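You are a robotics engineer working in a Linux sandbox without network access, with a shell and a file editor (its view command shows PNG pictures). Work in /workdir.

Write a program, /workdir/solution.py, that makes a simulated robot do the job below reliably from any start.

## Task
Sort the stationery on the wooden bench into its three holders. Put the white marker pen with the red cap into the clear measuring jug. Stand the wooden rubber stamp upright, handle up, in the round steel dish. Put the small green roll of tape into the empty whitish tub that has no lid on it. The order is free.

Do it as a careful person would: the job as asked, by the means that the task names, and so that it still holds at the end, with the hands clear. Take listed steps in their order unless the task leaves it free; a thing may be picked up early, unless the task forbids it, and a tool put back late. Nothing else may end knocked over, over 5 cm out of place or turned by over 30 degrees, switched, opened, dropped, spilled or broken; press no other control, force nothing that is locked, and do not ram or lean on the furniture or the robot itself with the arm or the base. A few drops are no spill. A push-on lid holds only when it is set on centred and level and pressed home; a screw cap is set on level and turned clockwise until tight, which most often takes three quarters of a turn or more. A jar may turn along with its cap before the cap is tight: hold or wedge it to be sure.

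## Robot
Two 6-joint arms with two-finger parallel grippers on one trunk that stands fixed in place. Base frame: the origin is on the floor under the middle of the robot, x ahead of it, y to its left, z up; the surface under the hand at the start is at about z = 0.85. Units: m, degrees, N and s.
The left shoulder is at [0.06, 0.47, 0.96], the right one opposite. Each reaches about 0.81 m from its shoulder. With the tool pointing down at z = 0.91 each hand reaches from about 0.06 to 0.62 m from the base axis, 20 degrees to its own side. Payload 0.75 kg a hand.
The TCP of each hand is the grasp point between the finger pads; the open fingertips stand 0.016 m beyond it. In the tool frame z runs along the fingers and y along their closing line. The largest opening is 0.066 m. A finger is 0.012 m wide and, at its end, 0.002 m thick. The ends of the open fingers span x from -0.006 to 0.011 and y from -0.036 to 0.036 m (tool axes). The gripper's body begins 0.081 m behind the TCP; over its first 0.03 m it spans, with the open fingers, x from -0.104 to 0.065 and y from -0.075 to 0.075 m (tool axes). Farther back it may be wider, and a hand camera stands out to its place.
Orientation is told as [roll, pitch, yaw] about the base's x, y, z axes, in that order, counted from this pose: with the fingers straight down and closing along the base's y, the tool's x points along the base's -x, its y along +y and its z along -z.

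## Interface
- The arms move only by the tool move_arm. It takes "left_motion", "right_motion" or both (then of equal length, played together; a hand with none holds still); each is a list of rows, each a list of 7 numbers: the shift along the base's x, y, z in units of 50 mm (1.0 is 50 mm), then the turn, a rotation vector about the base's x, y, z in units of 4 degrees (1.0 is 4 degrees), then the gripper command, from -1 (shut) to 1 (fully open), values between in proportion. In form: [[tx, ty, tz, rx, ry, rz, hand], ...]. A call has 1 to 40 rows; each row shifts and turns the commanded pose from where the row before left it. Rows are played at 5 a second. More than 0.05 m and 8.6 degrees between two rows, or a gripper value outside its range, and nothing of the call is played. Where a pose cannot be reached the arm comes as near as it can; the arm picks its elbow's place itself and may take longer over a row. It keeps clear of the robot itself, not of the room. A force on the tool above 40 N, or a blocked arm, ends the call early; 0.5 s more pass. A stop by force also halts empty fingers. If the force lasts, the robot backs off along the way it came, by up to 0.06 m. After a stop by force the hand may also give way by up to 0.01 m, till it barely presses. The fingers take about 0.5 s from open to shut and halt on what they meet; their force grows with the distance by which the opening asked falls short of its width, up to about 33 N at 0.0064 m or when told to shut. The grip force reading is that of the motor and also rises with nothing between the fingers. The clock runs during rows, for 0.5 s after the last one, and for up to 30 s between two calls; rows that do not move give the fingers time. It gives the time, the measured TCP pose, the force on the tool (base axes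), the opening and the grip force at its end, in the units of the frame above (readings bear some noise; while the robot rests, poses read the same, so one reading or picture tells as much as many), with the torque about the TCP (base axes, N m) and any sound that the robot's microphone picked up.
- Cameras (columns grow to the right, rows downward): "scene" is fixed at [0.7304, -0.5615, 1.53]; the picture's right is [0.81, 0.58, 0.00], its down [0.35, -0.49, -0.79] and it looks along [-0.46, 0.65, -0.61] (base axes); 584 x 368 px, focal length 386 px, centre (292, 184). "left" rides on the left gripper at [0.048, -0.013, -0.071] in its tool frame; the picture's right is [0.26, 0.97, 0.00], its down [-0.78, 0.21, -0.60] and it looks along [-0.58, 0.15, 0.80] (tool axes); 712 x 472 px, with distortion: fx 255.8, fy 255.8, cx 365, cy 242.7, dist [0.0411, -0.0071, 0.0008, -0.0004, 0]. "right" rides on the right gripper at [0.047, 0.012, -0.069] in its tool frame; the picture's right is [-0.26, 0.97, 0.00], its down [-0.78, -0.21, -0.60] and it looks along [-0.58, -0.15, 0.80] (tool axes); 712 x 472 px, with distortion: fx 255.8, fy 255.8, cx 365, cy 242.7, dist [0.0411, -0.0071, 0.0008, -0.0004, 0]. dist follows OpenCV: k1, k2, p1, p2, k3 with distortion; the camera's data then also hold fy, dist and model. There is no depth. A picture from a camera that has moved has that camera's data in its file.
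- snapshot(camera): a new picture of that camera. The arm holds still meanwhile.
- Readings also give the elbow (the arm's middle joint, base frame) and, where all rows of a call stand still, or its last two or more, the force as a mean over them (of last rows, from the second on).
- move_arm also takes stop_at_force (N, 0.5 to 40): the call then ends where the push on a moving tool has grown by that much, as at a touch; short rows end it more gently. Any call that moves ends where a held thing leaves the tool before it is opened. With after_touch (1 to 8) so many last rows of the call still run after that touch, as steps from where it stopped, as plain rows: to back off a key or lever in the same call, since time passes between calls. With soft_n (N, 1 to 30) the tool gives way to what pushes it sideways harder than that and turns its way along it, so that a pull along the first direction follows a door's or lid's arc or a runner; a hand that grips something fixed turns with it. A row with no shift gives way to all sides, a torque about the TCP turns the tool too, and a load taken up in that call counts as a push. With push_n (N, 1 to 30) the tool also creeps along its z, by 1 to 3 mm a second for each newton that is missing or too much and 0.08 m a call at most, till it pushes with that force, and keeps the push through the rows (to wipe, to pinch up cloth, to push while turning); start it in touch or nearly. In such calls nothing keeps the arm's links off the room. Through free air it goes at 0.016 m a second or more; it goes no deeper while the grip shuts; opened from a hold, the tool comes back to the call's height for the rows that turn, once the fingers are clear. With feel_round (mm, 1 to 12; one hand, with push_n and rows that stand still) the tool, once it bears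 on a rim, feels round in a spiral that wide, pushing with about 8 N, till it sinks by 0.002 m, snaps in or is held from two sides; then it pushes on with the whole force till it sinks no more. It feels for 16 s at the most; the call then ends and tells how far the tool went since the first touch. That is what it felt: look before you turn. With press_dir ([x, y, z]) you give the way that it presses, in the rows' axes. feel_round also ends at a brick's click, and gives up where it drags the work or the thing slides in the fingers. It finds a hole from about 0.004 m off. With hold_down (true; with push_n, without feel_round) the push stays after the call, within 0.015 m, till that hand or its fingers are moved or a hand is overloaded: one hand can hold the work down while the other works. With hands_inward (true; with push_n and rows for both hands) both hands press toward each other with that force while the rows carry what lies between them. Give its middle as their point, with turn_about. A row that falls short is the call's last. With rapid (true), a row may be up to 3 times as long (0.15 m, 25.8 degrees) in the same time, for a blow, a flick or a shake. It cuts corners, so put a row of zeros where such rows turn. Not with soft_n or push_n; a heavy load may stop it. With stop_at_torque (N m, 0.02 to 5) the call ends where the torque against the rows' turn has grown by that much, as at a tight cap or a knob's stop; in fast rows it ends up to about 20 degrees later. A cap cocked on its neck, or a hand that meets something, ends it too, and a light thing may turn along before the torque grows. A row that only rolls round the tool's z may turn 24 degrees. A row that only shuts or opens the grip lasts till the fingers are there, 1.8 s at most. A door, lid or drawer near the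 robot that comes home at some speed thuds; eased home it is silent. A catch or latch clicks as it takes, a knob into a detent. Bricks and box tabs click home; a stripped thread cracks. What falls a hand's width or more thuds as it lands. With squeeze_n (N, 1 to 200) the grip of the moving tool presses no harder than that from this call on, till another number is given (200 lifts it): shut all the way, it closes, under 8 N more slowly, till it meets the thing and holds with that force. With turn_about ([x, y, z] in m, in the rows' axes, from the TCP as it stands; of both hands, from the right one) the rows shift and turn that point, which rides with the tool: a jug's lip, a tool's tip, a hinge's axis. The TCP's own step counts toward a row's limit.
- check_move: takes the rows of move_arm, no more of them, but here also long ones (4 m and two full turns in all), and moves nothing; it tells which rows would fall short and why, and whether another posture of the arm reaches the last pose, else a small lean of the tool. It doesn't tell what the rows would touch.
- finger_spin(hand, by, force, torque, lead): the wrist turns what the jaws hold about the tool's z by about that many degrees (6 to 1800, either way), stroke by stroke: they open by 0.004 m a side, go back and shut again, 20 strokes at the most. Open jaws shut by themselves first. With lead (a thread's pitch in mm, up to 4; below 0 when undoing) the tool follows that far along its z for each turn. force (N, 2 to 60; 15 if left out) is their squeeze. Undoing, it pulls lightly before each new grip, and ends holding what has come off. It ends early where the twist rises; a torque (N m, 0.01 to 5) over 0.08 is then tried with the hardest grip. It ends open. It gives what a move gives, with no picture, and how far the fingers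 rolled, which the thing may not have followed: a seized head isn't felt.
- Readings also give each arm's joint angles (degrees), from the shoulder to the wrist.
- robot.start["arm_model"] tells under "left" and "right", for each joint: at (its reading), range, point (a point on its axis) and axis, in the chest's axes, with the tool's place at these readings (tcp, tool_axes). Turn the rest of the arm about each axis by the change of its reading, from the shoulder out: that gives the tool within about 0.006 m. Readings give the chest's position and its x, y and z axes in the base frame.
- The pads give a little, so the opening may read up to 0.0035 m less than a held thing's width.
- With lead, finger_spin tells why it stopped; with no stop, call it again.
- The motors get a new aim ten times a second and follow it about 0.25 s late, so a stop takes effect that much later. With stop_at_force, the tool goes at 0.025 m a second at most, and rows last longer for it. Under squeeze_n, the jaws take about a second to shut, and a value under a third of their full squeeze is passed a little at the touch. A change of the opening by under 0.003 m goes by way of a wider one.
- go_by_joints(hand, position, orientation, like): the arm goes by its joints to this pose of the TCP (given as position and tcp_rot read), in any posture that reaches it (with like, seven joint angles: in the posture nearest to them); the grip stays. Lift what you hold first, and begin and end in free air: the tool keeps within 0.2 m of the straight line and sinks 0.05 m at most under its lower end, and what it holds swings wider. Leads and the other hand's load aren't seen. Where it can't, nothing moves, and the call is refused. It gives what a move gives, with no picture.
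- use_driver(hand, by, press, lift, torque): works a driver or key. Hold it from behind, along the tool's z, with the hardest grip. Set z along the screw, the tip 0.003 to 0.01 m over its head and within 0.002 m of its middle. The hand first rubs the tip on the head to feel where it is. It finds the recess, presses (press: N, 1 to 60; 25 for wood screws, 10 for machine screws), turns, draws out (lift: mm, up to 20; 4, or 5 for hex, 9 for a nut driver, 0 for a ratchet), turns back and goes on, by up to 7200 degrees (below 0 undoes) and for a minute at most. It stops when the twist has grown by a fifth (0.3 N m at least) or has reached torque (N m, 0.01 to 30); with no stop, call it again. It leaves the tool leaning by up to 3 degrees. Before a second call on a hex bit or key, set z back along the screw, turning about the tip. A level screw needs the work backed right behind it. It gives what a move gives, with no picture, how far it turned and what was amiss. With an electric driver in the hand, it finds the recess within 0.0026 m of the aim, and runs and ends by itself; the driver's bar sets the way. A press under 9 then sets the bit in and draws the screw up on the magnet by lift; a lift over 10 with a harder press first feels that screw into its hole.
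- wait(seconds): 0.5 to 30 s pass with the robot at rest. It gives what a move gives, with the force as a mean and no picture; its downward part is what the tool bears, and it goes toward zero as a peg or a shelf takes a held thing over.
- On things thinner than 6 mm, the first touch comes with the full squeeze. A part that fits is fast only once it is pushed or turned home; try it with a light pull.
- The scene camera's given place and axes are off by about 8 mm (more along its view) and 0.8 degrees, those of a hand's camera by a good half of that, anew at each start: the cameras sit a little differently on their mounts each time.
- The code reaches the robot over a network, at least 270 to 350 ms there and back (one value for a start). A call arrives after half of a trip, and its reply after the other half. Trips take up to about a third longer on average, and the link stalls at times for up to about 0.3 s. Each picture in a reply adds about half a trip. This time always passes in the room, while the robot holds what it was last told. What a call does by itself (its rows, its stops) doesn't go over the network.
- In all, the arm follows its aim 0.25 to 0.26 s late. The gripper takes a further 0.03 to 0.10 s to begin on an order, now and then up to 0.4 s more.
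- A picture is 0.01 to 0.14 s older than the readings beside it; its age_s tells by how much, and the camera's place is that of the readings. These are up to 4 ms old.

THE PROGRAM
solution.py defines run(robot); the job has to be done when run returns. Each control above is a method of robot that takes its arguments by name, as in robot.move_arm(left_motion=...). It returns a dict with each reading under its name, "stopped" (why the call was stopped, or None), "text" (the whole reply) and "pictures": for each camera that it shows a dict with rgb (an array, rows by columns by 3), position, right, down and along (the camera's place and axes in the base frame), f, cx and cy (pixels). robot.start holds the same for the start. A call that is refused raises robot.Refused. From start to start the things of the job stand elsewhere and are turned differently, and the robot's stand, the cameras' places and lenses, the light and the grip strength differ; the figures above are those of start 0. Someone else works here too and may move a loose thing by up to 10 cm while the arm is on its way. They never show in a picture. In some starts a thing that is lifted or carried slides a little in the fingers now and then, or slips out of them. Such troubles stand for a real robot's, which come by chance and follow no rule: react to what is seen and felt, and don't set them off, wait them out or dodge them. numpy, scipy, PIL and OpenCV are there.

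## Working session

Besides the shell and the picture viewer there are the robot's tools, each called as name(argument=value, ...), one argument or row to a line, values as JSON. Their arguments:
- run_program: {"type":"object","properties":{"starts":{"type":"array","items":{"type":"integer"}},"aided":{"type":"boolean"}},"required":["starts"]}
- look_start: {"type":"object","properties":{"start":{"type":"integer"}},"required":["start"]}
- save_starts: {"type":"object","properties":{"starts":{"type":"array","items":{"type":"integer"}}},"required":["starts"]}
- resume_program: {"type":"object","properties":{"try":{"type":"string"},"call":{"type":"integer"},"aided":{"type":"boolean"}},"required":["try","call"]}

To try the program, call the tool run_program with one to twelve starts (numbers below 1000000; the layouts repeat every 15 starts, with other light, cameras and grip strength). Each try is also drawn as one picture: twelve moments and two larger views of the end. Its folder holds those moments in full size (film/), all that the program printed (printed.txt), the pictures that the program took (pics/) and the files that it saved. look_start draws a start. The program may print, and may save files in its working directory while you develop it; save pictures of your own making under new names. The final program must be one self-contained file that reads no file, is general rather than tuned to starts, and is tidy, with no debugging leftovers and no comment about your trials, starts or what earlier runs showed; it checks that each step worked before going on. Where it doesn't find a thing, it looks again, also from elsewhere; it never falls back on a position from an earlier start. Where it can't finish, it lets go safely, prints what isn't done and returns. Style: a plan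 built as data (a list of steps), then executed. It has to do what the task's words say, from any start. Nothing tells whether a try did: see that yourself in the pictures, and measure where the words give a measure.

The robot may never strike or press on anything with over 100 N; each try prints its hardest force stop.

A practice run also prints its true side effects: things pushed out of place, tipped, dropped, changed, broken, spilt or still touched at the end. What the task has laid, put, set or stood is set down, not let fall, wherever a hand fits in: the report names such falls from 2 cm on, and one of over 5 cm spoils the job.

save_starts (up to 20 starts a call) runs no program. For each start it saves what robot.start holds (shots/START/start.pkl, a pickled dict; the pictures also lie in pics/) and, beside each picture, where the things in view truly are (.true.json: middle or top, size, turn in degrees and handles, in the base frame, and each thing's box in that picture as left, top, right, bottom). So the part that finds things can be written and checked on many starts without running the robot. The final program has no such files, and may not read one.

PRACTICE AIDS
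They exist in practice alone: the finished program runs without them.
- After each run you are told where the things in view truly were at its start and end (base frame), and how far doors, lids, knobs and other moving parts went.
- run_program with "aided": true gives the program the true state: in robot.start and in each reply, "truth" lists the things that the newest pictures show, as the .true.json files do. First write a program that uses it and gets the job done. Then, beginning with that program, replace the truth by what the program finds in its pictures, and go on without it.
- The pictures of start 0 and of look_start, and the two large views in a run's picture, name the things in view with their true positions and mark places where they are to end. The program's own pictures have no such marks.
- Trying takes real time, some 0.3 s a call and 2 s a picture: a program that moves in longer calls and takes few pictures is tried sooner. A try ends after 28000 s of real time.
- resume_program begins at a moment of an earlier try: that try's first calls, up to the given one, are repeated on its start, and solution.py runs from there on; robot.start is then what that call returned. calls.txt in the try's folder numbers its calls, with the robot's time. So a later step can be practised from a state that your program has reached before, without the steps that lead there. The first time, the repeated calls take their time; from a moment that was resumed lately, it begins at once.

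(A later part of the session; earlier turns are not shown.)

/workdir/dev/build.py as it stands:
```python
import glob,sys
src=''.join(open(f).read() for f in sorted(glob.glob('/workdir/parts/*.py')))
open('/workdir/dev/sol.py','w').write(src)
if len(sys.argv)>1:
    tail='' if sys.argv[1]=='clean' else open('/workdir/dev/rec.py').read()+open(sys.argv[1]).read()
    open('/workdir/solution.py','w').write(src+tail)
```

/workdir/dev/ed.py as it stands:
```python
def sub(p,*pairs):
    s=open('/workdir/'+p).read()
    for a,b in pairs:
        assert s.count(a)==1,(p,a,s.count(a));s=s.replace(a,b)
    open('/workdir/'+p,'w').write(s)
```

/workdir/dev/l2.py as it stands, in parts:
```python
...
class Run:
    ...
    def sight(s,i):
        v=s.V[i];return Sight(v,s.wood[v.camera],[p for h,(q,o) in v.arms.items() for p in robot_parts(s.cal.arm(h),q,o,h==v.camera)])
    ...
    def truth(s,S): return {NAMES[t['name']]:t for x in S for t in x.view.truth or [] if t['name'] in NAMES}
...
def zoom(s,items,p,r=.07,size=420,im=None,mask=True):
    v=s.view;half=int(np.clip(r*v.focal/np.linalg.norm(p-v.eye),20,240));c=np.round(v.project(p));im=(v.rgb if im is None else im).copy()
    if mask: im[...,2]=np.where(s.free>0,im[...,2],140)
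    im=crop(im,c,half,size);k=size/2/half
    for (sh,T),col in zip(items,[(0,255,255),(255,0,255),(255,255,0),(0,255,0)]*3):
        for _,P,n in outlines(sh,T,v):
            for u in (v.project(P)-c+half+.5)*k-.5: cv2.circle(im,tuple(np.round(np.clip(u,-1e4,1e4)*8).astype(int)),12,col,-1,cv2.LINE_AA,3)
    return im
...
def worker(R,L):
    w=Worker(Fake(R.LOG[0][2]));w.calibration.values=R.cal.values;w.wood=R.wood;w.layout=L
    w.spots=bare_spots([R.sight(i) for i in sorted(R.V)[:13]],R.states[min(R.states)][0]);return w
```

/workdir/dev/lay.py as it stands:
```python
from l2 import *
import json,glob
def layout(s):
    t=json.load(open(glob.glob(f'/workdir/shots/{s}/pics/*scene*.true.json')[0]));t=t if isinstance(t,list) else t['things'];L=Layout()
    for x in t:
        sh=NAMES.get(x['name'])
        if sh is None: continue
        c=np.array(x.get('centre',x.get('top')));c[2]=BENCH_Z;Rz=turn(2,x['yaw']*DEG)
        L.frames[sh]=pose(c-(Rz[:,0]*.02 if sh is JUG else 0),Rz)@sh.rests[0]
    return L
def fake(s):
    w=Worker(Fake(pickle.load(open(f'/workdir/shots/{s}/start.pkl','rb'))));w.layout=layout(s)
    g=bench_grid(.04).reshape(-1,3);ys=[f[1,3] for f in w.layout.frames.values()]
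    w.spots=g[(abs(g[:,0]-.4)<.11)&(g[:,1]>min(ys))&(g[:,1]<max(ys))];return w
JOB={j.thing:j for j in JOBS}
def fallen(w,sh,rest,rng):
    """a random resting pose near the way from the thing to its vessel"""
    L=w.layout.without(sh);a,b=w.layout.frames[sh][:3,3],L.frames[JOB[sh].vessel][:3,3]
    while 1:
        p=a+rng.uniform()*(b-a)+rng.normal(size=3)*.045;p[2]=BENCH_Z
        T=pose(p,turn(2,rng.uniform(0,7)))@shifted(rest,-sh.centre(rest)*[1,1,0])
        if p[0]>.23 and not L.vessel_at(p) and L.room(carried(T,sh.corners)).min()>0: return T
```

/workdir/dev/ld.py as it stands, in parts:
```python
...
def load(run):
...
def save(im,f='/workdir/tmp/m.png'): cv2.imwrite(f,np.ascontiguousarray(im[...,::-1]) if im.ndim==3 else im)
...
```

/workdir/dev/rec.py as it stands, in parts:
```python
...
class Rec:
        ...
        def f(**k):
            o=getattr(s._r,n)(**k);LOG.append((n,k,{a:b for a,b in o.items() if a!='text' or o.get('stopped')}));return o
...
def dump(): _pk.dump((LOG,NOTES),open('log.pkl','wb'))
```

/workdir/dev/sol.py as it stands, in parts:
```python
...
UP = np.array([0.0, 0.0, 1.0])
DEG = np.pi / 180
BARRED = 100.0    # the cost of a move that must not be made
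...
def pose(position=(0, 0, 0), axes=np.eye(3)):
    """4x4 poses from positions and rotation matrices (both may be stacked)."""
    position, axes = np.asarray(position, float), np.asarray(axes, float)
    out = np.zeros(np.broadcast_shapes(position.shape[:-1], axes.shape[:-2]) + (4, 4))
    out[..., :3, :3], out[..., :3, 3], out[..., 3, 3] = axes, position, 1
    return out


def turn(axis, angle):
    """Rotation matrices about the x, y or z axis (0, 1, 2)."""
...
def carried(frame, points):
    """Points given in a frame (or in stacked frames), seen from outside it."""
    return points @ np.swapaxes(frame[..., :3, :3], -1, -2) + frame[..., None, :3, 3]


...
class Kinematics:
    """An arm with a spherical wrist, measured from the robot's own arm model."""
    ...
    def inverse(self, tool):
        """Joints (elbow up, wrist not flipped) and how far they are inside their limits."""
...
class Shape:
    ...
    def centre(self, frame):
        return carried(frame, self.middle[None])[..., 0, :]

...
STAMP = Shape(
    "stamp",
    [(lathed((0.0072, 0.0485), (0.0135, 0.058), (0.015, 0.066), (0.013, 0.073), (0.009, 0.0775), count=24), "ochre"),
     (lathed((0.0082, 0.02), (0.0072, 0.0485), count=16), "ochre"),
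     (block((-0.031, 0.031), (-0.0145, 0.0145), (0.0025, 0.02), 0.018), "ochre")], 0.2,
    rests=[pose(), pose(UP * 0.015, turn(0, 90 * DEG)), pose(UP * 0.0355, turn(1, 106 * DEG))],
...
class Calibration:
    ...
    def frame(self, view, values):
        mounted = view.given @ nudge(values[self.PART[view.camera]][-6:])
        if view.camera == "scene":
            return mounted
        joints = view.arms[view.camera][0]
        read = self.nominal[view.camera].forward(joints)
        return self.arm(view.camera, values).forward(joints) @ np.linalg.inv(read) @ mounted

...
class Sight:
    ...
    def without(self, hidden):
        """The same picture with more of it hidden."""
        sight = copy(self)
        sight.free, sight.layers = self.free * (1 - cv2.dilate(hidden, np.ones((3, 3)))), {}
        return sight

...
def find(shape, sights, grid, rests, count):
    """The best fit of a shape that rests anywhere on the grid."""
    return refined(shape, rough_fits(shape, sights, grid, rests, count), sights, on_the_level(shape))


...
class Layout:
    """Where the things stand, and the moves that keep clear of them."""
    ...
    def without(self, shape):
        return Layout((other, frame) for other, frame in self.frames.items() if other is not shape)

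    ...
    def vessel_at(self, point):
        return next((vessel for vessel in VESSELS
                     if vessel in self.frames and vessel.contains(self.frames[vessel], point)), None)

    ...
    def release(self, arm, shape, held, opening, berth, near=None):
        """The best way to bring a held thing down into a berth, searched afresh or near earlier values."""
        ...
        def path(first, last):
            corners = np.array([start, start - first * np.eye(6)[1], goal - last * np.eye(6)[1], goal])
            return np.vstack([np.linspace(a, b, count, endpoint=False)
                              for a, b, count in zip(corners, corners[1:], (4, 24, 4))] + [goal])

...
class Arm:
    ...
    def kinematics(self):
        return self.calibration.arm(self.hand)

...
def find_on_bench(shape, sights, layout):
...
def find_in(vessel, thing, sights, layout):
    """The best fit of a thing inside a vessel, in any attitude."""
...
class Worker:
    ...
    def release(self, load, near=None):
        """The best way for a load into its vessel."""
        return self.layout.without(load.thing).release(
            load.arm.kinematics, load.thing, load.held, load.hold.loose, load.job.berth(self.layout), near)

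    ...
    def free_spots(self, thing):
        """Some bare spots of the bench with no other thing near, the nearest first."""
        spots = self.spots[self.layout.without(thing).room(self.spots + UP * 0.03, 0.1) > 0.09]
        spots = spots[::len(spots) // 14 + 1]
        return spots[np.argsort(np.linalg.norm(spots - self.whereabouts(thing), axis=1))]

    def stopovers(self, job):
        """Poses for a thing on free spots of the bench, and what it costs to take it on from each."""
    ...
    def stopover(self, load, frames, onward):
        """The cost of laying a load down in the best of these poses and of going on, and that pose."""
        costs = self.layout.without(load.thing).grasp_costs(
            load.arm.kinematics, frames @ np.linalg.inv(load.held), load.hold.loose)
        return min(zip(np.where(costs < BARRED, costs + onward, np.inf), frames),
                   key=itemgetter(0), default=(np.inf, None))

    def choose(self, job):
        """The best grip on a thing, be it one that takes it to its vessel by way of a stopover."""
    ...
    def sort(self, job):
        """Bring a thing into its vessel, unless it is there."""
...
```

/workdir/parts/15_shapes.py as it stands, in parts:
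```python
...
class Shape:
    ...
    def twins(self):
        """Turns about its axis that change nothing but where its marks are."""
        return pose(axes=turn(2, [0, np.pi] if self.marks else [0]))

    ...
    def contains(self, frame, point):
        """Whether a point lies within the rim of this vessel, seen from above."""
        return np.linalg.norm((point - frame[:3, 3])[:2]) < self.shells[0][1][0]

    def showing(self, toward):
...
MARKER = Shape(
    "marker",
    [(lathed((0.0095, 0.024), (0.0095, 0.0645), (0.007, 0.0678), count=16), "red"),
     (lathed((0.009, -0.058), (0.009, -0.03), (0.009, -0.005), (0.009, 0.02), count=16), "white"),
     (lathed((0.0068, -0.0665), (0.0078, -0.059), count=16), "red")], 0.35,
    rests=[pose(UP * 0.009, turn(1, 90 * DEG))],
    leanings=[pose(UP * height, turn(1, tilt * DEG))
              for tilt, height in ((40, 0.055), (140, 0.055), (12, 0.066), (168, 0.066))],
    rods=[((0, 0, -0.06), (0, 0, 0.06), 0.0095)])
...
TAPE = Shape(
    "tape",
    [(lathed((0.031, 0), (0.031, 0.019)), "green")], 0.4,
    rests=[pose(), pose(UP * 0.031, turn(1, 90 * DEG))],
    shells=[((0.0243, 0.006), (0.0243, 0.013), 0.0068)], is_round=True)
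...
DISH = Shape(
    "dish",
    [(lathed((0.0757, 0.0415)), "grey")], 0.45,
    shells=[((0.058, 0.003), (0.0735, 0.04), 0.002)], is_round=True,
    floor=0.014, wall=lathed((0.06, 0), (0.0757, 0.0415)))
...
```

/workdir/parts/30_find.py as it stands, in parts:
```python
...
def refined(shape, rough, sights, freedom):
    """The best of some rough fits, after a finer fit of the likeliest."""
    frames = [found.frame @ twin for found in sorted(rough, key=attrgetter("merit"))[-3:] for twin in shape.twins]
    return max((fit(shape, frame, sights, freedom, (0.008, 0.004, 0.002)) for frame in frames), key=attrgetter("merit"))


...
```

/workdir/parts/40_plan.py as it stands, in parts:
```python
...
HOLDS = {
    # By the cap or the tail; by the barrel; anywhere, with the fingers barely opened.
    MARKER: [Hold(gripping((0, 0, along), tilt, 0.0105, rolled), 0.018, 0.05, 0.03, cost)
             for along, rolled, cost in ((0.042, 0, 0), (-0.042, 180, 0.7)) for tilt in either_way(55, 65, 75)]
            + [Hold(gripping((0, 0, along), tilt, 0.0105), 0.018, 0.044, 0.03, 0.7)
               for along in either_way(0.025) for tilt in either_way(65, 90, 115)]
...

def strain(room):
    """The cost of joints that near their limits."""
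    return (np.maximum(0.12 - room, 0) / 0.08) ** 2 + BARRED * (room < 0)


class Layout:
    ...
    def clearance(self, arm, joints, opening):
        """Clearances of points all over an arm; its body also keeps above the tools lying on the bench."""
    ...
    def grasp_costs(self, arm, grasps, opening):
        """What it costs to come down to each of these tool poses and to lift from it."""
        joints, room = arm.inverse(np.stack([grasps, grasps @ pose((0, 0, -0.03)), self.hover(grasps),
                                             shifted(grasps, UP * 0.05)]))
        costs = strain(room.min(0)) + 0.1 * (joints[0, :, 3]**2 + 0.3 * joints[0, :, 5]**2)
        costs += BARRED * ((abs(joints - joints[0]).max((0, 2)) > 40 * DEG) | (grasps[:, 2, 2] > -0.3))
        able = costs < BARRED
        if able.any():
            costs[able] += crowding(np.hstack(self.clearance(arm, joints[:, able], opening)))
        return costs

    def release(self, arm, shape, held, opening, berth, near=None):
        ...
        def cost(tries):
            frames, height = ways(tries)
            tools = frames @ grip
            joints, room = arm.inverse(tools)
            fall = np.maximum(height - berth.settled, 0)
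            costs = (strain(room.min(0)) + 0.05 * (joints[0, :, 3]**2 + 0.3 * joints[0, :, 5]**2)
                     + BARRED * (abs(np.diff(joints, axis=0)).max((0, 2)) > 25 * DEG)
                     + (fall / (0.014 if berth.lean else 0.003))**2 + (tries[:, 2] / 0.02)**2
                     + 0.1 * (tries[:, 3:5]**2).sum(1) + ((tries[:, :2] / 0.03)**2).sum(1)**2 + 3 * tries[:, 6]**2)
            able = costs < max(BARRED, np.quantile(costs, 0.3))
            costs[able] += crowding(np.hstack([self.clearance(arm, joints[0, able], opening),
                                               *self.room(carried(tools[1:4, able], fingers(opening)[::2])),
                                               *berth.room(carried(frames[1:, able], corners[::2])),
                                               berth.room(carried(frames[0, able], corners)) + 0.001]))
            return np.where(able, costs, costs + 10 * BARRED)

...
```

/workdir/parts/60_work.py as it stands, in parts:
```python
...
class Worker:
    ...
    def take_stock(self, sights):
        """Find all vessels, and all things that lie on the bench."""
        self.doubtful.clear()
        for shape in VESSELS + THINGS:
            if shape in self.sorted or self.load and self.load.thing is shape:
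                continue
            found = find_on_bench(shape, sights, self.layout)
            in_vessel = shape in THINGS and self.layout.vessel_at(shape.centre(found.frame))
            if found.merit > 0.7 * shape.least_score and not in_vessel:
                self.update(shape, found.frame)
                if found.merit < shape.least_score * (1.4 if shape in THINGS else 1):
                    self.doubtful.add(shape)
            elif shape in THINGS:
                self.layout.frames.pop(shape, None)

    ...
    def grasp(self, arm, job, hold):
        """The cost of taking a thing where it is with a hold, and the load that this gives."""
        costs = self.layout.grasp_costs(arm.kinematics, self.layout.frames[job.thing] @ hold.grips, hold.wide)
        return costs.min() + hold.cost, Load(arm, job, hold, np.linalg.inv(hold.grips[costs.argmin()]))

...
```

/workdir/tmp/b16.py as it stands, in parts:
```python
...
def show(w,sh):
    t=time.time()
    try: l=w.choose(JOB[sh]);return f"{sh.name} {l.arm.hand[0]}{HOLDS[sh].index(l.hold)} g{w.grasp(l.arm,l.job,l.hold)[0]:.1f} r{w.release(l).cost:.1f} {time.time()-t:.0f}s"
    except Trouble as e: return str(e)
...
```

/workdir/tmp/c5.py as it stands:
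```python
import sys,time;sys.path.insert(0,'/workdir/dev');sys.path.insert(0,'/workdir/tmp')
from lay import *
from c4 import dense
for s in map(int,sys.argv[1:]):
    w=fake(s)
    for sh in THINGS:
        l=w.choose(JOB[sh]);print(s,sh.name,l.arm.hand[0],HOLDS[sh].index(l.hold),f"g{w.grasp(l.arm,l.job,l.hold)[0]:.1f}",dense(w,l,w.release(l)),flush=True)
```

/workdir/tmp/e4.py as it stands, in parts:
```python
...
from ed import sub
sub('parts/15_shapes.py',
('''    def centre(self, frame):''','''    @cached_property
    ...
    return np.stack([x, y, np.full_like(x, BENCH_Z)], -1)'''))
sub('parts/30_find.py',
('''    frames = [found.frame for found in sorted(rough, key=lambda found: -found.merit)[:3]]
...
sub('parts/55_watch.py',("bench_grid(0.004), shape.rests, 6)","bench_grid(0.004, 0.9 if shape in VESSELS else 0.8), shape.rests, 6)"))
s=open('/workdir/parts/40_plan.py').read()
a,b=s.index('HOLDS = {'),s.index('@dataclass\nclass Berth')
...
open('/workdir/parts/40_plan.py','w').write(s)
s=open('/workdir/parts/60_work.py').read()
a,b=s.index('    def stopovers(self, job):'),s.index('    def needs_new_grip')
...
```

View /workdir/tmp/m.png

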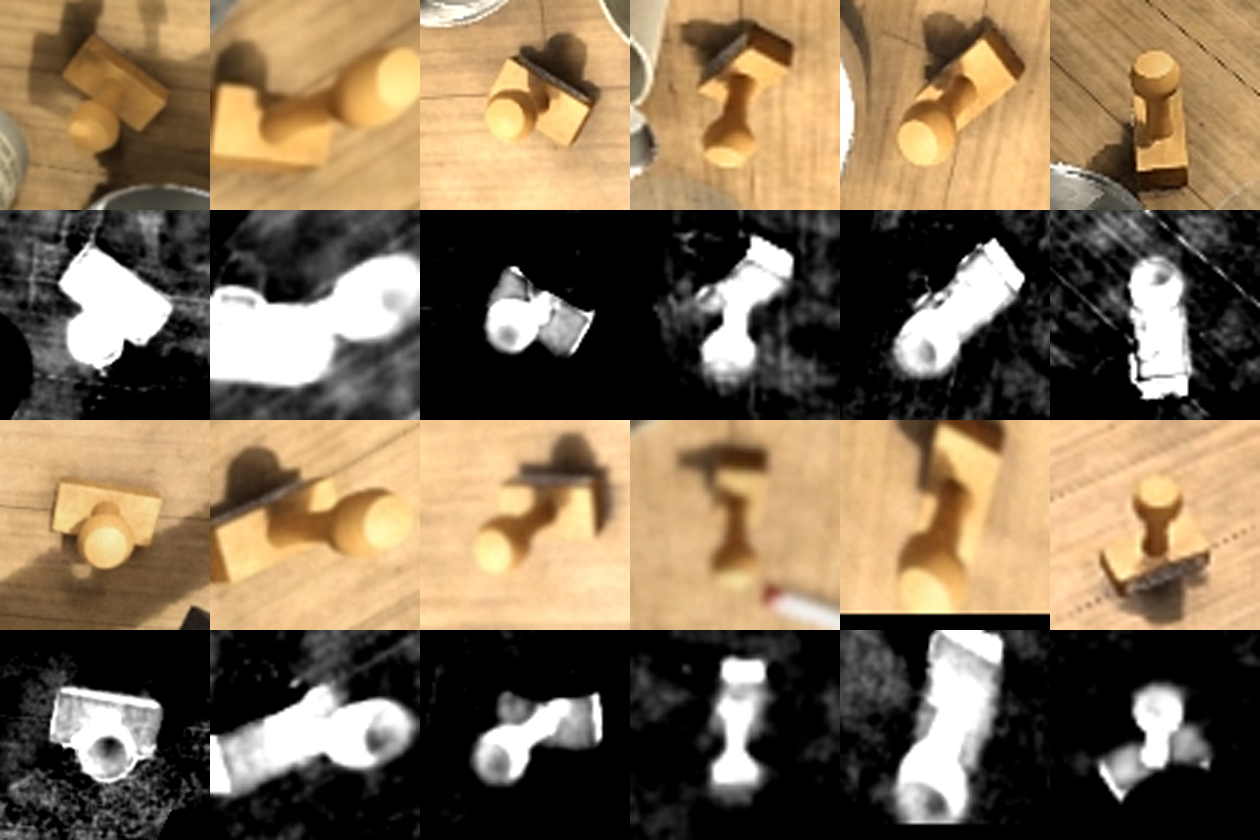

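```bash
cd /workdir && export OMP_NUM_THREADS=1 OPENBLAS_NUM_THREADS=1 && cat >> dev/l2.py <<'E'
def tours(R):
    """lists of picture numbers of each tour"""
    ids=sorted(R.V);cam=''.join(R.V[i].camera[0] for i in ids);k=-1;out=[]
    while (k:=cam.find('llllllrrrrrrs',k+1))>=0: out.append(ids[k:k+13])
    return out
def rounds(R):
    for n in R.NOTES:
        if n[0]=='round':
            ids=[i for i in sorted(R.V) if i>=n[1]][:4];cut=[R.V[i].camera for i in ids].index('scene')+1
            L=Layout({BY[k]:f for k,f in n[2].items()});yield n[1],L,L.vessel_at(n[3]),ids[:cut]
def before(R,i): return R.states[max([k for k in R.states if k<i],default=min(R.states))][0]
def err(R,S,sh,T):
    t=R.truth(S).get(sh);return t and (np.round(1000*(sh.centre(T)-t['centre'])).astype(int).tolist(),t['tilt'])
E
cat > tmp/c10.py <<'E'
import sys,time;sys.path.insert(0,'/workdir/dev')
from lay import *
for run in sys.argv[1:]:
    R=Run(run)
    for ids in tours(R)[1:3]:
        S=[R.sight(i) for i in ids];f=find_on_bench(STAMP,S,before(R,ids[0]));print(run,'tour',ids[0],f'{f.merit:.2f}',STAMP.centre(f.frame).round(2),err(R,S,STAMP,f.frame))
    n=0
    for c,L,v,ids in rounds(R):
        if v and n<4:
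            n+=1;S=[R.sight(i) for i in ids];f=find_in(v,STAMP,S,L.without(STAMP));print(run,' in',v.name,c,f'{f.merit:.2f} tilt {np.degrees(np.arccos(f.frame[2,2])):.0f}',err(R,S,STAMP,f.frame),flush=True)
E
(python3 tmp/c10.py 017_start3{1,2,3} > tmp/o1 & python3 tmp/c10.py 017_start3{4,5,6} > tmp/o2; wait); cat tmp/o1 tmp/o2
```

```text
017_start31 tour 56 0.16 [ 0.7  -0.01  0.87] ([-8, -8, -27], 80)
017_start31 tour 95 0.16 [ 0.7  -0.    0.87] ([-5, -4, -27], 80)
017_start31  in dish 83 0.53 tilt 81 ([-2, -4, -1], 80)
017_start31  in dish 122 0.54 tilt 81 ([-1, -5, -1], 80)
017_start31  in tub 212 0.05 tilt 68 ([-219, -255, -18], 80)
017_start31  in jug 270 0.04 tilt 56 ([-60, 243, -33], 80)
017_start32 tour 60 0.24 [0.4  0.11 0.86] ([-3, 2, 0], 90)
017_start32 tour 152 0.12 [0.76 0.2  0.89] ([394, 661, -348], 116)
017_start32  in dish 199 0.47 tilt 3 ([-4, -3, 1], 0)
017_start32  in tub 284 0.09 tilt 72 ([-60, -186, -17], 0)
017_start32  in jug 367 0.04 tilt 65 ([-127, 162, -17], 0)
017_start32  in dish 378 0.48 tilt 2 ([-4, -3, 1], 0)
017_start33 tour 73 0.16 [0.6  0.1  0.86] ([-6, 4, 0], 90)
017_start33 tour 128 0.15 [0.6  0.1  0.86] ([-5, 5, 0], 90)
017_start33  in tub 32 0.09 tilt 63 ([66, -230, -8], 0)
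017_start33  in dish 100 0.06 tilt 67 ([-26, -140, 29], 90)
017_start33  in tub 107 0.09 tilt 61 ([-180, -248, 14], 90)
017_start33  in jug 115 0.06 tilt 71 ([-67, 46, 29], 90)
017_start34 tour 55 0.15 [ 0.59 -0.    0.89] ([10, 0, -13], 0)
017_start34 tour 119 0.17 [ 0.58 -0.02  0.89] ([6, -14, -13], 0)
017_start34  in dish 89 0.39 tilt 1 ([2, -5, 3], 0)
017_start34  in tub 195 0.09 tilt 72 ([-213, -202, -11], 0)
017_start34  in jug 321 0.06 tilt 80 ([-2, 174, -9], 0)
017_start34  in dish 332 0.40 tilt 1 ([2, -6, 3], 0)
017_start35 tour 55 0.23 [ 0.17 -0.04  0.87] ([-3, -4, 7], 122)
017_start35 tour 199 0.16 [ 0.64 -0.1   0.89] ([9, -12, -13], 0)
017_start35  in dish 150 0.11 tilt 82 ([203, -11, -201], 45)
017_start35  in dish 169 0.34 tilt 3 ([0, -1, 0], 0)
017_start35  in tub 252 0.09 tilt 74 ([-209, 40, -13], 0)
017_start35  in jug 337 0.06 tilt 65 ([-119, 209, -20], 0)
017_start36 tour 55 0.54 [0.6  0.23 0.87] ([1, 3, -1], 106)
017_start36 tour 182 0.20 [0.65 0.34 0.89] ([9, 0, -13], 0)
017_start36  in dish 139 0.37 tilt 1 ([0, 4, 2], 0)
017_start36  in tub 216 0.07 tilt 70 ([-137, -295, -15], 0)
017_start36  in jug 274 0.07 tilt 65 ([-31, 177, -20], 0)
017_start36  in dish 285 0.36 tilt 3 ([-2, 5, 4], 0)
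```

```bash
cd /workdir && sed -n '/^\[128 /,/RECOVER/p' runs/017_start32/trace.txt | grep -v '  track' | cut -c1-150; sed -n '/^\[201 /,/^\[260 /p' runs/017_start34/trace.txt | grep -vE '  (track|locate) [^m]' | cut -c1-150; cat tmp/b4.py
```

```text
[128 325s] choose stamp right hold 2
[130 335s] opening 0.064 0.066 0.1
[132 346s] watch stamp
[136 351s] follow right to [314, 80, 868] err [-7, -6, -11] [-8, -3, -3] F [-0.5, 5.3, 10.8]
[136 351s] watch stamp
[140 354s] opening 0 0.0278 28.3
[141 357s] follow right to [313, 81, 916] err [5, -5, -44] [1, 3, 4] F [-10.6, -33.8, -3.7]
[141 357s] watch 
  held stamp 0.44 seen 2.3 shift 0.0 rot [0, 0, 0] err [-6, -1, 0] tilt 89
[145 361s] sort TROUBLE the right arm stopped: stopped in row 3 (right hand): the force on the tool passed its limit at 40 N (the readings are from af
[145 361s] RECOVER
[201 479s] choose marker left hold 3
[203 493s] opening 0.05 0.05 0.1
[204 501s] watch marker
  track marker 0.51 seen 2.7 shift 0.8 err [2, -4, 0] tilt 0
[208 506s] follow left to [306, 188, 868] err [26, 3, 7] [-2, -3, -3] F [-12.2, 12.9, 12.0]
[208 506s] watch marker
  track marker 0.47 seen 1.9 shift 1.2 err [2, -3, 0] tilt 0
[212 509s] set_opening TROUBLE the left arm stopped: stopped in row 1 (left hand): the force on the tool passed its limit at 40 N (the readings are fr
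[212 509s] sort TROUBLE the left arm stopped: stopped in row 1 (left hand): the force on the tool passed its limit at 40 N (the readings are from afte
[212 509s] RECOVER
[213 511s] follow left to [302, 228, 925] err [-27, 1, -44] [7, 10, -5] F [-1.0, -1.8, -11.3]
[214 514s] opening 0.066 0.066 0.1
[215 515s] opening 0.066 0.0656 0.1
  locate marker 0.59 seen 7.2 [303, 180, 859] err [4, -3, 0] tilt 0
[245 599s] choose marker left hold 3
[246 608s] opening 0.05 0.05 0.0
[247 616s] watch marker
  track marker 0.51 seen 2.8 shift 1.0 err [3, -3, 0] tilt 0
[251 621s] follow left to [297, 229, 868] err [4, 5, 8] [1, -3, 3] F [-9.1, 10.1, 8.5]
[251 621s] watch marker
  track marker 0.48 seen 2.0 shift 0.5 err [3, -3, 0] tilt 0
[255 624s] opening 0 0.019 33.6
[256 627s] follow left to [296, 227, 918] err [-6, 1, -44] [3, 7, -3] F [-0.9, -1.6, -11.8]
[256 627s] watch 
  held marker 0.45 seen 1.4 shift 0.0 rot [0, 0, 0] err [1, -2, -1] tilt 1
[260 634s] INJECT marker 0.44 [433, 189, 1066]
import sys;sys.path.insert(0,'/workdir/dev')
from l2 import *
for run in sys.argv[1:]:
    LOG,NOTES=pickle.load(open(f'/workdir/runs/{run}/log.pkl','rb'))
    for i,(n,k,o) in enumerate(LOG):
        if o.get('stopped'):
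            h='left' if 'left_motion' in k else 'right';rows=np.array(k[h+'_motion'])
            print(run,i,o['stopped'][:40],'rows',len(rows),'from',[x[2][h+'_position'] for x in LOG[:i] if h+'_position' in x[2]][-1],'to',o[h+'_position'],o[h+'_tcp_rot'],'w',o[h+'_gripper_width'],'t',o['time'])
            print('   ',o['text'][:700].replace('\n',' | '))
            print('   step mm',np.round(np.linalg.norm(rows[:,:3],axis=1)*50).astype(int).tolist())
```

```bash
cd /workdir && export OMP_NUM_THREADS=1 OPENBLAS_NUM_THREADS=1 && python3 tmp/b4.py 017_start32 017_start34 | cut -c1-620; cat > tmp/c11.py <<'E'
import sys,glob;sys.path.insert(0,'/workdir/dev')
from l2 import *
out=[]
for p in sorted(glob.glob('/workdir/runs/0[01][679]_*/log.pkl')):
    if '/00[67]' in p or '/006' in p or '/007' in p: continue
    LOG,NOTES=pickle.load(open(p,'rb'))
    for i,(n,k,o) in enumerate(LOG):
        if n=='move_arm':
            h='left' if 'left_motion' in k else 'right';rows=np.array(k[h+'_motion']);F=np.array(o[h+'_contact_force'])
            out.append((np.linalg.norm(F),p.split('/')[-2],i,h[0],F.round().tolist(),np.round(o[h+'_position'],2).tolist(),np.round(np.array(o[h+'_joint angles'])[Kinematics.MOVING]).astype(int).tolist(),len(rows)))
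out.sort(reverse=True);print(len(out),np.percentile([o[0] for o in out],[50,90,99]).round(1))
for o in out[:28]: print(round(o[0]),*o[1:])
E
python3 tmp/c11.py
```

```text
017_start32 53 stopped in row 8 (right hand): the held  rows 30 from [0.4397, -0.0197, 0.9689] to [0.4845, -0.0071, 1.0857] [9.6, -55.8, 31.1] w 0.0 t 139.0
    time: 139.0 | left_position: [0.3556, 0.4761, 1.2225] | left_tcp_rot: [-1.0, 54.8, 109.0] | left_contact_force: [0.3, -0.2, 0.4] | left_moment: [-0.07, 0.05, -0.12] | left_gripper_width: 0.066 | left_grasp_force: 0.0 | left_joint angles: [-33.7, -12.0, 0.0, 88.1, 57.1, 108.8, 93.3] | left_elbow: [0.0569, 0.468, 1.266] | right_position: [0.4845, -0.0071, 1.0857] | right_tcp_rot: [9.6, -55.8, 31.1] | right_contact_force: [7.4, 7.1, 6.9] | right_moment: [-0.21, 0.26, -0.07] | right_gripper_width: 0.0 | right_grasp_force: 21.7 | right_joint angles: [49.2, 21.1, 0.0, 73.2, -11.0, 30.1, 19.7] | right_elbow: [0.167,
   step mm [8, 16, 24, 24, 24, 24, 24, 24, 23, 23, 23, 23, 23, 23, 23, 27, 24, 24, 24, 24, 24, 24, 24, 24, 24, 24, 24, 20, 12, 4]
017_start32 145 stopped in row 3 (right hand): the force rows 37 from [0.3141, 0.0854, 0.915] to [0.3146, 0.0874, 0.9332] [-6.4, 25.4, 172.2] w 0.0278 t 360.9
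    time: 360.9 | left_position: [0.3578, 0.4787, 1.2219] | left_tcp_rot: [-1.5, 54.0, 109.1] | left_contact_force: [-0.5, 0.9, 1.6] | left_moment: [0.03, -0.01, 0.01] | left_gripper_width: 0.066 | left_grasp_force: 0.1 | left_joint angles: [-33.6, -11.7, 0.0, 87.6, 56.4, 108.5, 93.3] | left_elbow: [0.0578, 0.4691, 1.2658] | right_position: [0.3146, 0.0874, 0.9332] | right_tcp_rot: [-6.4, 25.4, 172.2] | right_contact_force: [1.1, 8.0, 6.0] | right_moment: [-0.28, 0.08, -0.15] | right_gripper_width: 0.0278 | right_grasp_force: 27.9 | right_joint angles: [73.0, 51.6, 0.0, 35.9, -24.1, 82.0, -99.5] | right_elbow: [0
   step mm [37, 16, 24, 24, 13, 11, 11, 11, 11, 11, 11, 11, 11, 10, 10, 10, 10, 10, 10, 10, 9, 9, 9, 9, 9, 9, 8, 8, 8, 8, 7, 28, 28, 24, 20, 12, 4]
017_start34 212 stopped in row 1 (left hand): the force  rows 3 from [0.3064, 0.188, 0.8691] to [0.3062, 0.1861, 0.8695] [-2.3, -35.7, -83.1] w 0.0396 t 508.8
    time: 508.8 | left_position: [0.3062, 0.1861, 0.8695] | left_tcp_rot: [-2.3, -35.7, -83.1] | left_contact_force: [-0.8, -0.2, 0.9] | left_mean force: [-10.08, 11.53, 9.9] | left_moment: [0.07, -0.34, 0.29] | left_gripper_width: 0.0396 | left_grasp_force: 0.0 | left_joint angles: [34.9, 5.8, 0.0, 131.6, 58.1, 32.8, -96.6] | left_elbow: [0.1341, 0.4189, 1.252] | right_position: [0.3594, -0.4788, 1.2226] | right_tcp_rot: [1.7, 54.0, -108.2] | right_contact_force: [3.9, -1.9, 4.9] | right_mean force: [4.7, -2.39, 0.8] | right_moment: [0.0, 0.12, 0.08] | right_gripper_width: 0.0656 | right_grasp_force: 0.1 | right
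   step mm [0, 0, 0]
3187 [15.1 24.9 32.6]
38 017_start35 251 r [23.0, 28.0, 10.0] [0.44, -0.05, 1.01] [52, 43, 34, -12, 95, -161] 3
37 016_start20 88 r [23.0, 28.0, 8.0] [0.43, -0.05, 1.02] [52, 43, 34, -11, 97, -160] 3
37 016_start16 55 l [29.0, -22.0, 2.0] [0.64, 0.04, 0.98] [37, 52, 35, -3, 45, -4] 7
37 016_start17 55 r [25.0, 27.0, 0.0] [0.56, 0.02, 0.96] [46, 46, 49, -6, 37, 15] 4
37 016_start21 91 l [27.0, -22.0, 9.0] [0.5, 0.06, 1.01] [39, 40, 40, 13, 81, -153] 12
36 009_start14 56 r [24.0, 27.0, 5.0] [0.52, 0.02, 0.99] [47, 48, 34, -1, 64, -12] 3
36 016_start19 181 l [29.0, -14.0, 16.0] [0.58, 0.2, 1.13] [26, 31, 38, 4, 80, 150] 16
36 016_start25 62 r [-28.0, -22.0, -7.0] [0.58, -0.06, 0.98] [38, 47, 38, 1, 65, 1] 7
36 017_start32 184 r [-19.0, -30.0, -4.0] [0.56, 0.03, 0.99] [55, 55, 33, -49, 55, 71] 4
36 017_start32 141 r [-11.0, -34.0, -4.0] [0.31, 0.09, 0.92] [73, 54, 36, -24, 82, -100] 7
35 016_start21 92 l [27.0, -21.0, 9.0] [0.5, 0.06, 1.01] [39, 40, 41, 13, 80, -153] 3
35 016_start21 60 l [34.0, -6.0, 6.0] [0.64, 0.37, 0.98] [10, 43, 41, 0, 83, 47] 3
35 009_start13 46 r [-28.0, -18.0, -8.0] [0.59, -0.08, 0.98] [35, 47, 37, 6, 66, -4] 14
35 009_start6 55 l [-33.0, 6.0, -10.0] [0.66, 0.36, 0.98] [10, 46, 35, 0, 83, 6] 7
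35 009_start7 143 l [27.0, -19.0, 11.0] [0.56, 0.13, 1.08] [34, 31, 46, 1, 73, 2] 19
34 016_start22 57 l [-28.0, 18.0, -8.0] [0.64, 0.1, 0.99] [32, 44, 47, 1, 44, 2] 4
34 016_start17 116 r [28.0, 19.0, 8.0] [0.5, -0.13, 1.01] [32, 39, 42, 15, 92, -3] 3
34 016_start17 115 r [28.0, 18.0, 9.0] [0.5, -0.13, 1.01] [32, 39, 42, 15, 92, -2] 12
34 009_start12 55 l [-30.0, 15.0, -6.0] [0.71, 0.18, 0.97] [24, 52, 34, 1, 50, -1] 7
34 016_start25 146 l [27.0, -16.0, 13.0] [0.51, 0.19, 1.1] [32, 27, 44, -1, 92, 5] 28
34 009_start5 173 l [26.0, -18.0, 14.0] [0.52, 0.11, 1.12] [33, 29, 43, 14, 76, 138] 3
34 016_start21 46 l [-32.0, 4.0, -10.0] [0.66, 0.36, 0.98] [10, 44, 38, 0, 81, 6] 17
34 016_start20 124 l [-25.0, 15.0, -17.0] [0.5, 0.17, 1.11] [32, 34, 31, 7, 102, 4] 30
33 016_start16 46 l [-26.0, 20.0, -5.0] [0.64, 0.04, 0.98] [37, 53, 33, -4, 46, -2] 20
33 009_start6 46 l [-31.0, 6.0, -10.0] [0.66, 0.36, 0.98] [10, 44, 39, 2, 81, -2] 17
33 009_start5 191 r [-30.0, -10.0, -9.0] [0.5, -0.16, 1.06] [19, 42, 37, 48, 104, -90] 16
33 016_start22 99 r [25.0, 21.0, 8.0] [0.46, -0.16, 1.01] [39, 36, 47, -6, 102, -96] 12
33 016_start22 68 l [27.0, -17.0, 10.0] [0.55, 0.14, 1.09] [34, 30, 47, 1, 72, 1] 6
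```

```bash
cd /workdir && export OMP_NUM_THREADS=1 OPENBLAS_NUM_THREADS=1 && python3 - <<'E'
import sys;sys.path.insert(0,'dev')
from ed import sub
sub('parts/40_plan.py',
('''def strain(room):
    """The cost of joints that near their limits."""
    return (np.maximum(0.12 - room, 0) / 0.08) ** 2 + BARRED * (room < 0)
''','''def strain(joints, room):
    """The cost of ways (first axis) that near the joints' limits, stretch the elbow or twist the wrist."""
    room, stretch = room.min(0), np.maximum(1 - joints[..., 2].min(0), 0)
    return ((np.maximum(0.12 - room, 0) / 0.08)**2 + BARRED * (room < 0) + 3 * stretch**2
            + 0.07 * joints[0, :, 3]**2 + 0.02 * joints[0, :, 5]**2)
'''),
("costs = strain(room.min(0)) + 0.1 * (joints[0, :, 3]**2 + 0.3 * joints[0, :, 5]**2)\n        costs += BARRED * (","costs = strain(joints, room)\n        costs += BARRED * ("),
("""            costs = (strain(room.min(0)) + 0.05 * (joints[0, :, 3]**2 + 0.3 * joints[0, :, 5]**2)
                     + BARRED""","""            costs = (strain(joints, room) + BARRED"""))
sub('parts/15_shapes.py',
('''        """Whether a point lies within the rim of this vessel, seen from above."""
        return np.linalg.norm((point - frame[:3, 3])[:2]) < self.shells[0][1][0]
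''','''        """Whether a point lies within the wall of this vessel, or over its rim."""
        x, y, z = point - frame[:3, 3]
        (foot, low), (mouth, high), _ = self.shells[0]
        return np.hypot(x, y) < np.interp(z, (low, high, high + 0.005), (foot, mouth, mouth + 0.006))
'''))
sub('parts/60_work.py',("if found.merit > 0.7 * shape.least_score and not in_vessel:","if found.merit > 0.55 * shape.least_score and not in_vessel:"))
E
python3 dev/build.py; cat > tmp/c12.py <<'E'
import sys,time;sys.path.insert(0,'/workdir/dev')
from lay import *
R=Run('017_start31');rs=[r for r in rounds(R) if r[2] is DISH];rows=[]
for sh,(c,L,v,ids) in((STAMP,rs[0]),(MARKER,rs[2])):
    S=[R.sight(i) for i in ids];f=find_in(DISH,sh,S,L.without(sh));L.frames[sh]=f.frame
    if sh is MARKER: L.frames.pop(STAMP,None)
    print(c,f.score,f.frame.round(2),{k.name:v[:3,3].round(3).tolist() for k,v in L.frames.items()})
    rows.append(np.hstack([zoom(s,[(sh,f.frame)],sh.centre(f.frame),.12,320) for s in S]))
    w=worker(R,L);pickle.dump({k.name:v for k,v in L.frames.items()},open(f'/workdir/tmp/case_{sh.name}.pkl','wb'))
    for hold,arm in product(HOLDS[sh],w.arms.values()):
        cost,l=w.grasp(arm,JOB[sh],hold)
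        G=L.frames[sh]@hold.grips;j,room=arm.kinematics.inverse(G);ok=room>0
        if ok.any():
            cl=L.clearance(arm.kinematics,j[ok],hold.wide).min(1)
            if cl.max()>-.0: print(' ',arm.hand,HOLDS[sh].index(hold),round(cost,1),ok.sum(),'best clearance',(1000*cl.max()).round(1),'z',G[ok][cl.argmax(),2,2].round(2))
save(np.vstack(rows))
E
python3 tmp/c12.py
```

```text
83 0.534140042411953 [[ 0.12  0.6   0.79  0.68]
 [-0.09  0.8  -0.59  0.02]
 [-0.99 -0.    0.16  0.89]
 [ 0.    0.    0.    1.  ]] {'tub': [0.486, -0.236, 0.85], 'dish': [0.651, 0.042, 0.85], 'jug': [0.667, 0.234, 0.85], 'tape': [0.336, -0.126, 0.85], 'marker': [0.394, 0.192, 0.859], 'stamp': [0.677, 0.022, 0.894]}
285 0.43155683799797995 [[-0.06  0.98 -0.19  0.63]
 [ 0.01 -0.19 -0.98  0.09]
 [-1.   -0.06  0.    0.89]
 [ 0.    0.    0.    1.  ]] {'tub': [0.486, -0.236, 0.85], 'dish': [0.651, 0.042, 0.85], 'jug': [0.667, 0.234, 0.85], 'tape': [0.499, -0.233, 0.851], 'marker': [0.631, 0.091, 0.889]}
  left 12 100.9 3 best clearance 0.0 z -0.5
  left 13 2.7 5 best clearance 4.6 z -0.75
  left 15 101.7 2 best clearance 1.1 z -0.5
  left 24 9.7 101 best clearance 5.8 z -0.7
  left 26 108.2 72 best clearance 1.7 z -0.77
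```

View /workdir/tmp/m.png

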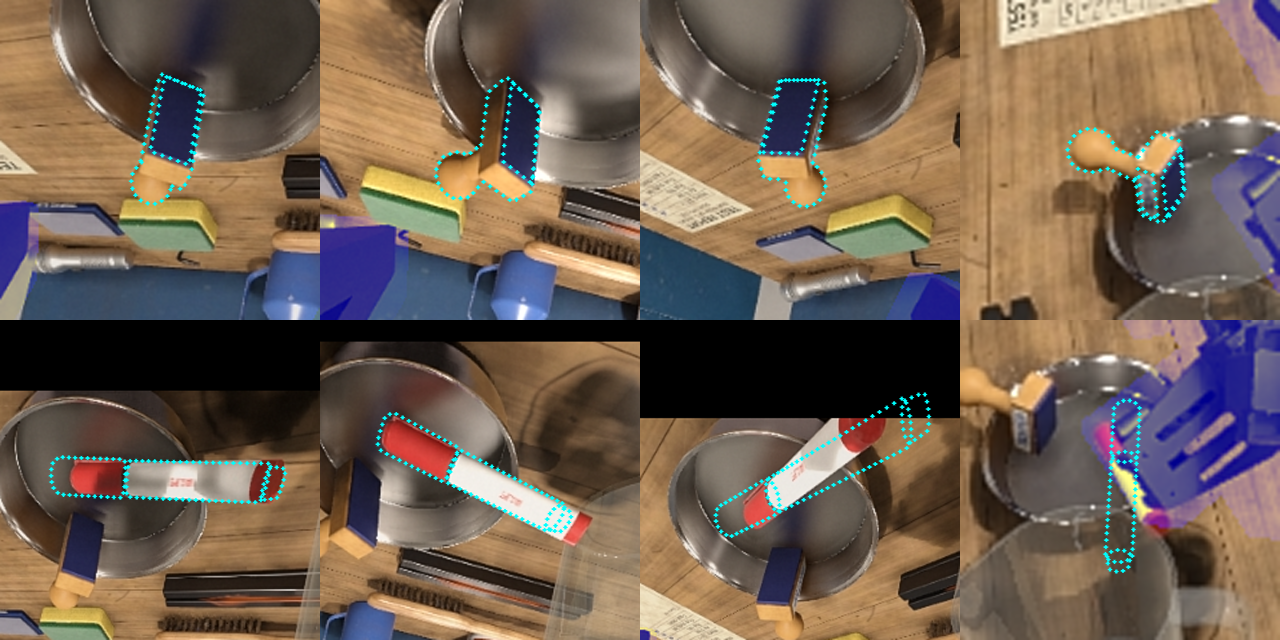

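```bash
cd /workdir && export OMP_NUM_THREADS=1 OPENBLAS_NUM_THREADS=1 && cat > tmp/c13.py <<'E'
import sys,time;sys.path.insert(0,'/workdir/dev')
from lay import *
w=fake(1);L=w.layout=Layout({BY[k]:v for k,v in pickle.load(open('/workdir/tmp/case_stamp.pkl','rb')).items()});sh=STAMP
for hi in(15,16):
    hold=HOLDS[sh][hi];G=L.frames[sh]@hold.grips
    for arm in w.arms.values():
        j,room=arm.kinematics.inverse(G)
        for k in np.flatnonzero((G[:,2,2]<-.2)&(room>-.15)):
            cl=L.clearance(arm.kinematics,j[k:k+1],hold.wide)[0]
            print(hi,arm.hand,G[k,:3,2].round(2),'room',room[k].round(2),np.degrees(j[k]).round(),'cl',(1000*cl.min()).round(1),cl.argmin(),len(cl))
E
python3 tmp/c13.py
```

```text
15 left [ 0.69 -0.51 -0.52] room -0.0 [36. 65. 28.  2. 28. -2.] cl 1.8 576 723
15 left [ 0.72 -0.54 -0.44] room 0.06 [36. 62. 38.  4. 17. -4.] cl -3.6 648 723
15 left [ 0.75 -0.56 -0.36] room -0.02 [36. 60. 44.  9.  7. -9.] cl -6.1 588 723
15 left [ 0.77 -0.58 -0.28] room -0.11 [  36.   60.   48.  144.    2. -144.] cl -7.0 626 723
16 left [ 0.69 -0.51 -0.52] room -0.13 [ 36.  65.  28.   2.  28. 178.] cl -4.4 392 723
16 left [ 0.72 -0.54 -0.44] room -0.1 [ 36.  62.  38.   4.  17. 176.] cl -7.2 377 723
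16 left [ 0.75 -0.56 -0.36] room -0.02 [ 36.  60.  44.   9.   7. 171.] cl -10.8 377 723
16 left [ 0.77 -0.58 -0.28] room -0.11 [ 36.  60.  48. 144.   2.  36.] cl -14.3 377 723
```

```bash
cd /workdir && export OMP_NUM_THREADS=1 OPENBLAS_NUM_THREADS=1 && python3 - <<'E'
import sys;sys.path.insert(0,'dev')
from ed import sub
sub('parts/15_shapes.py',
("leanings=[pose(UP * height, turn(1, tilt * DEG))\n              for tilt, height in ((40, 0.055), (140, 0.055), (12, 0.066), (168, 0.066))],",
 "leanings=[pose(UP * height, turn(1, (90 + way * slope) * DEG))\n              for slope, height in ((50, 0.055), (78, 0.066), (20, 0.031)) for way in (-1, 1)],"))
E
python3 dev/build.py; cat > tmp/c12.py <<'E'
import sys,time;sys.path.insert(0,'/workdir/dev')
from lay import *
R=Run('017_start31');rs=[r for r in rounds(R) if r[2] is DISH]
c,L,v,ids=rs[2];sh=MARKER
S=[R.sight(i) for i in ids];t=time.time();f=find_in(DISH,sh,S,L.without(sh));L.frames[sh]=f.frame;print(time.time()-t,f.score,f.frame.round(2),err(R,S,sh,f.frame))
w=worker(R,L);print(len(w.spots),w.free_spots(sh).round(2).tolist())
for hold,arm in product(HOLDS[sh],w.arms.values()):
    cost,l=w.grasp(arm,JOB[sh],hold)
    if cost<BARRED: print(arm.hand,HOLDS[sh].index(hold),round(cost,1),round(w.release(l).cost,1),w.stopover(l,*w.stopovers(l.job))[0])
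E
python3 tmp/c12.py
```

```text
1.6252403259277344 0.680253914993211 [[-0.04  0.98  0.18  0.63]
 [ 0.34  0.19 -0.92  0.09]
 [-0.94  0.02 -0.34  0.89]
 [ 0.    0.    0.    1.  ]] ([-2, -3, 0], 40)
48 [[0.46, 0.04, 0.85], [0.46, 0.16, 0.85], [0.5, -0.04, 0.85], [0.42, 0.04, 0.85], [0.46, -0.08, 0.85], [0.38, 0.04, 0.85], [0.42, -0.08, 0.85], [0.34, 0.08, 0.85], [0.34, -0.04, 0.85], [0.3, 0.04, 0.85], [0.3, 0.16, 0.85], [0.3, -0.2, 0.85]]
left 8 0.9 12.0 inf
left 9 0.8 7.1 inf
left 10 0.7 7.4 inf
left 11 0.8 7.4 inf
left 13 5.2 110.2 inf
left 14 1.5 109.2 inf
left 16 3.7 119.6 inf
left 17 1.8 10.4 inf
left 24 9.3 106.6 inf
```

```bash
cd /workdir && export OMP_NUM_THREADS=1 OPENBLAS_NUM_THREADS=1 && python3 - <<'E'
import sys;sys.path.insert(0,'dev')
from ed import sub
sub('parts/15_shapes.py',
('''        """Turns about its axis that change nothing but where its marks are."""
        return pose(axes=turn(2, [0, np.pi] if self.marks else [0]))''',
'''        """Turns about its axis that change nothing but where its marks are."""
        return pose(axes=turn(2, np.arange(0, 360, 180 if self.marks else 15) * DEG))'''))
sub('parts/30_find.py',
("""    frames = [found.frame @ twin for found in sorted(rough, key=attrgetter("merit"))[-3:] for twin in shape.twins]
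""","""    twins = shape.twins if shape.marks else [pose()]
    frames = [found.frame @ twin for found in sorted(rough, key=attrgetter("merit"))[-3:] for twin in twins]
"""))
E
python3 dev/build.py; time python3 tmp/c12.py | tail -9; cat > tmp/c14.py <<'E'
import sys,time;sys.path.insert(0,'/workdir/dev')
from lay import *
rng=np.random.default_rng(int(sys.argv[1]));n={}
for it in range(int(sys.argv[2])):
    s=rng.integers(15);w=fake(s);sh,ri=[(STAMP,1),(STAMP,2),(MARKER,0),(TAPE,0),(TAPE,1)][it%5]
    for o in [STAMP,TAPE,MARKER][:[STAMP,TAPE,MARKER].index(sh)]: del w.layout.frames[o]
    T=w.layout.frames[sh]=fallen(w,sh,sh.rests[ri],rng);t=time.time()
    try: l=w.choose(JOB[sh]);r=f'{l.arm.hand[0]}{HOLDS[sh].index(l.hold)} g{w.grasp(l.arm,l.job,l.hold)[0]:.0f} r{w.release(l).cost:.0f}'
    except Trouble: r='FAIL'
    gap=w.layout.without(sh).room(carried(T,sh.corners),.1).min()
    print(s,sh.name,ri,sh.centre(T)[:2].round(2),f'gap {1000*gap:.0f}',r,f'{time.time()-t:.0f}s',flush=True)
E
(timeout 500 python3 tmp/c14.py 1 50 > tmp/o1 & timeout 500 python3 tmp/c14.py 2 50 > tmp/o2; wait); cat tmp/o1 tmp/o2 | wc -l; grep -h FAIL tmp/o1 tmp/o2; cat tmp/o1 tmp/o2 | awk '{print $NF}' | sort -n | tail -3
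```

```text
left 8 0.9 12.0 8.677216254096349
left 9 0.8 7.1 8.976927866381645
left 10 0.7 7.4 8.7232642092804
left 11 0.8 7.4 8.704830716067852
left 13 5.2 110.2 8.186208762363352
left 14 1.5 109.2 8.721384497097372
left 16 3.7 119.6 8.154823897931534
left 17 1.8 10.4 8.682861857753965
left 24 9.3 106.6 8.698728752989961
100
7 stamp 1 [0.64 0.02] gap 7 FAIL 0s
5 stamp 1 [0.51 0.01] gap 24 FAIL 0s
4 marker 0 [0.54 0.16] gap 1 FAIL 0s
7 marker 0 [0.46 0.23] gap 12 FAIL 0s
5s
6s
7s
real	1m4.096s
user	1m3.442s
sys	0m0.415s
```

```bash
cd /workdir && export OMP_NUM_THREADS=1 OPENBLAS_NUM_THREADS=1 && (python3 tmp/c5.py 0 1 2 3 4 5 6 7 > tmp/o1 & python3 tmp/c5.py 8 9 10 11 12 13 14 > tmp/o2; wait); cat tmp/o1 tmp/o2 | sort -s -k2,2 | awk '{print $1,$2,$3 $4,$5,"r"$7,"th"$9,"h"$11,$(NF-2)}' | paste - - - | column -t; cat dev/x4.py dev/am.py > tmp/x.py && python3 dev/build.py tmp/x.py
```

```text
bash: column: command not found
```

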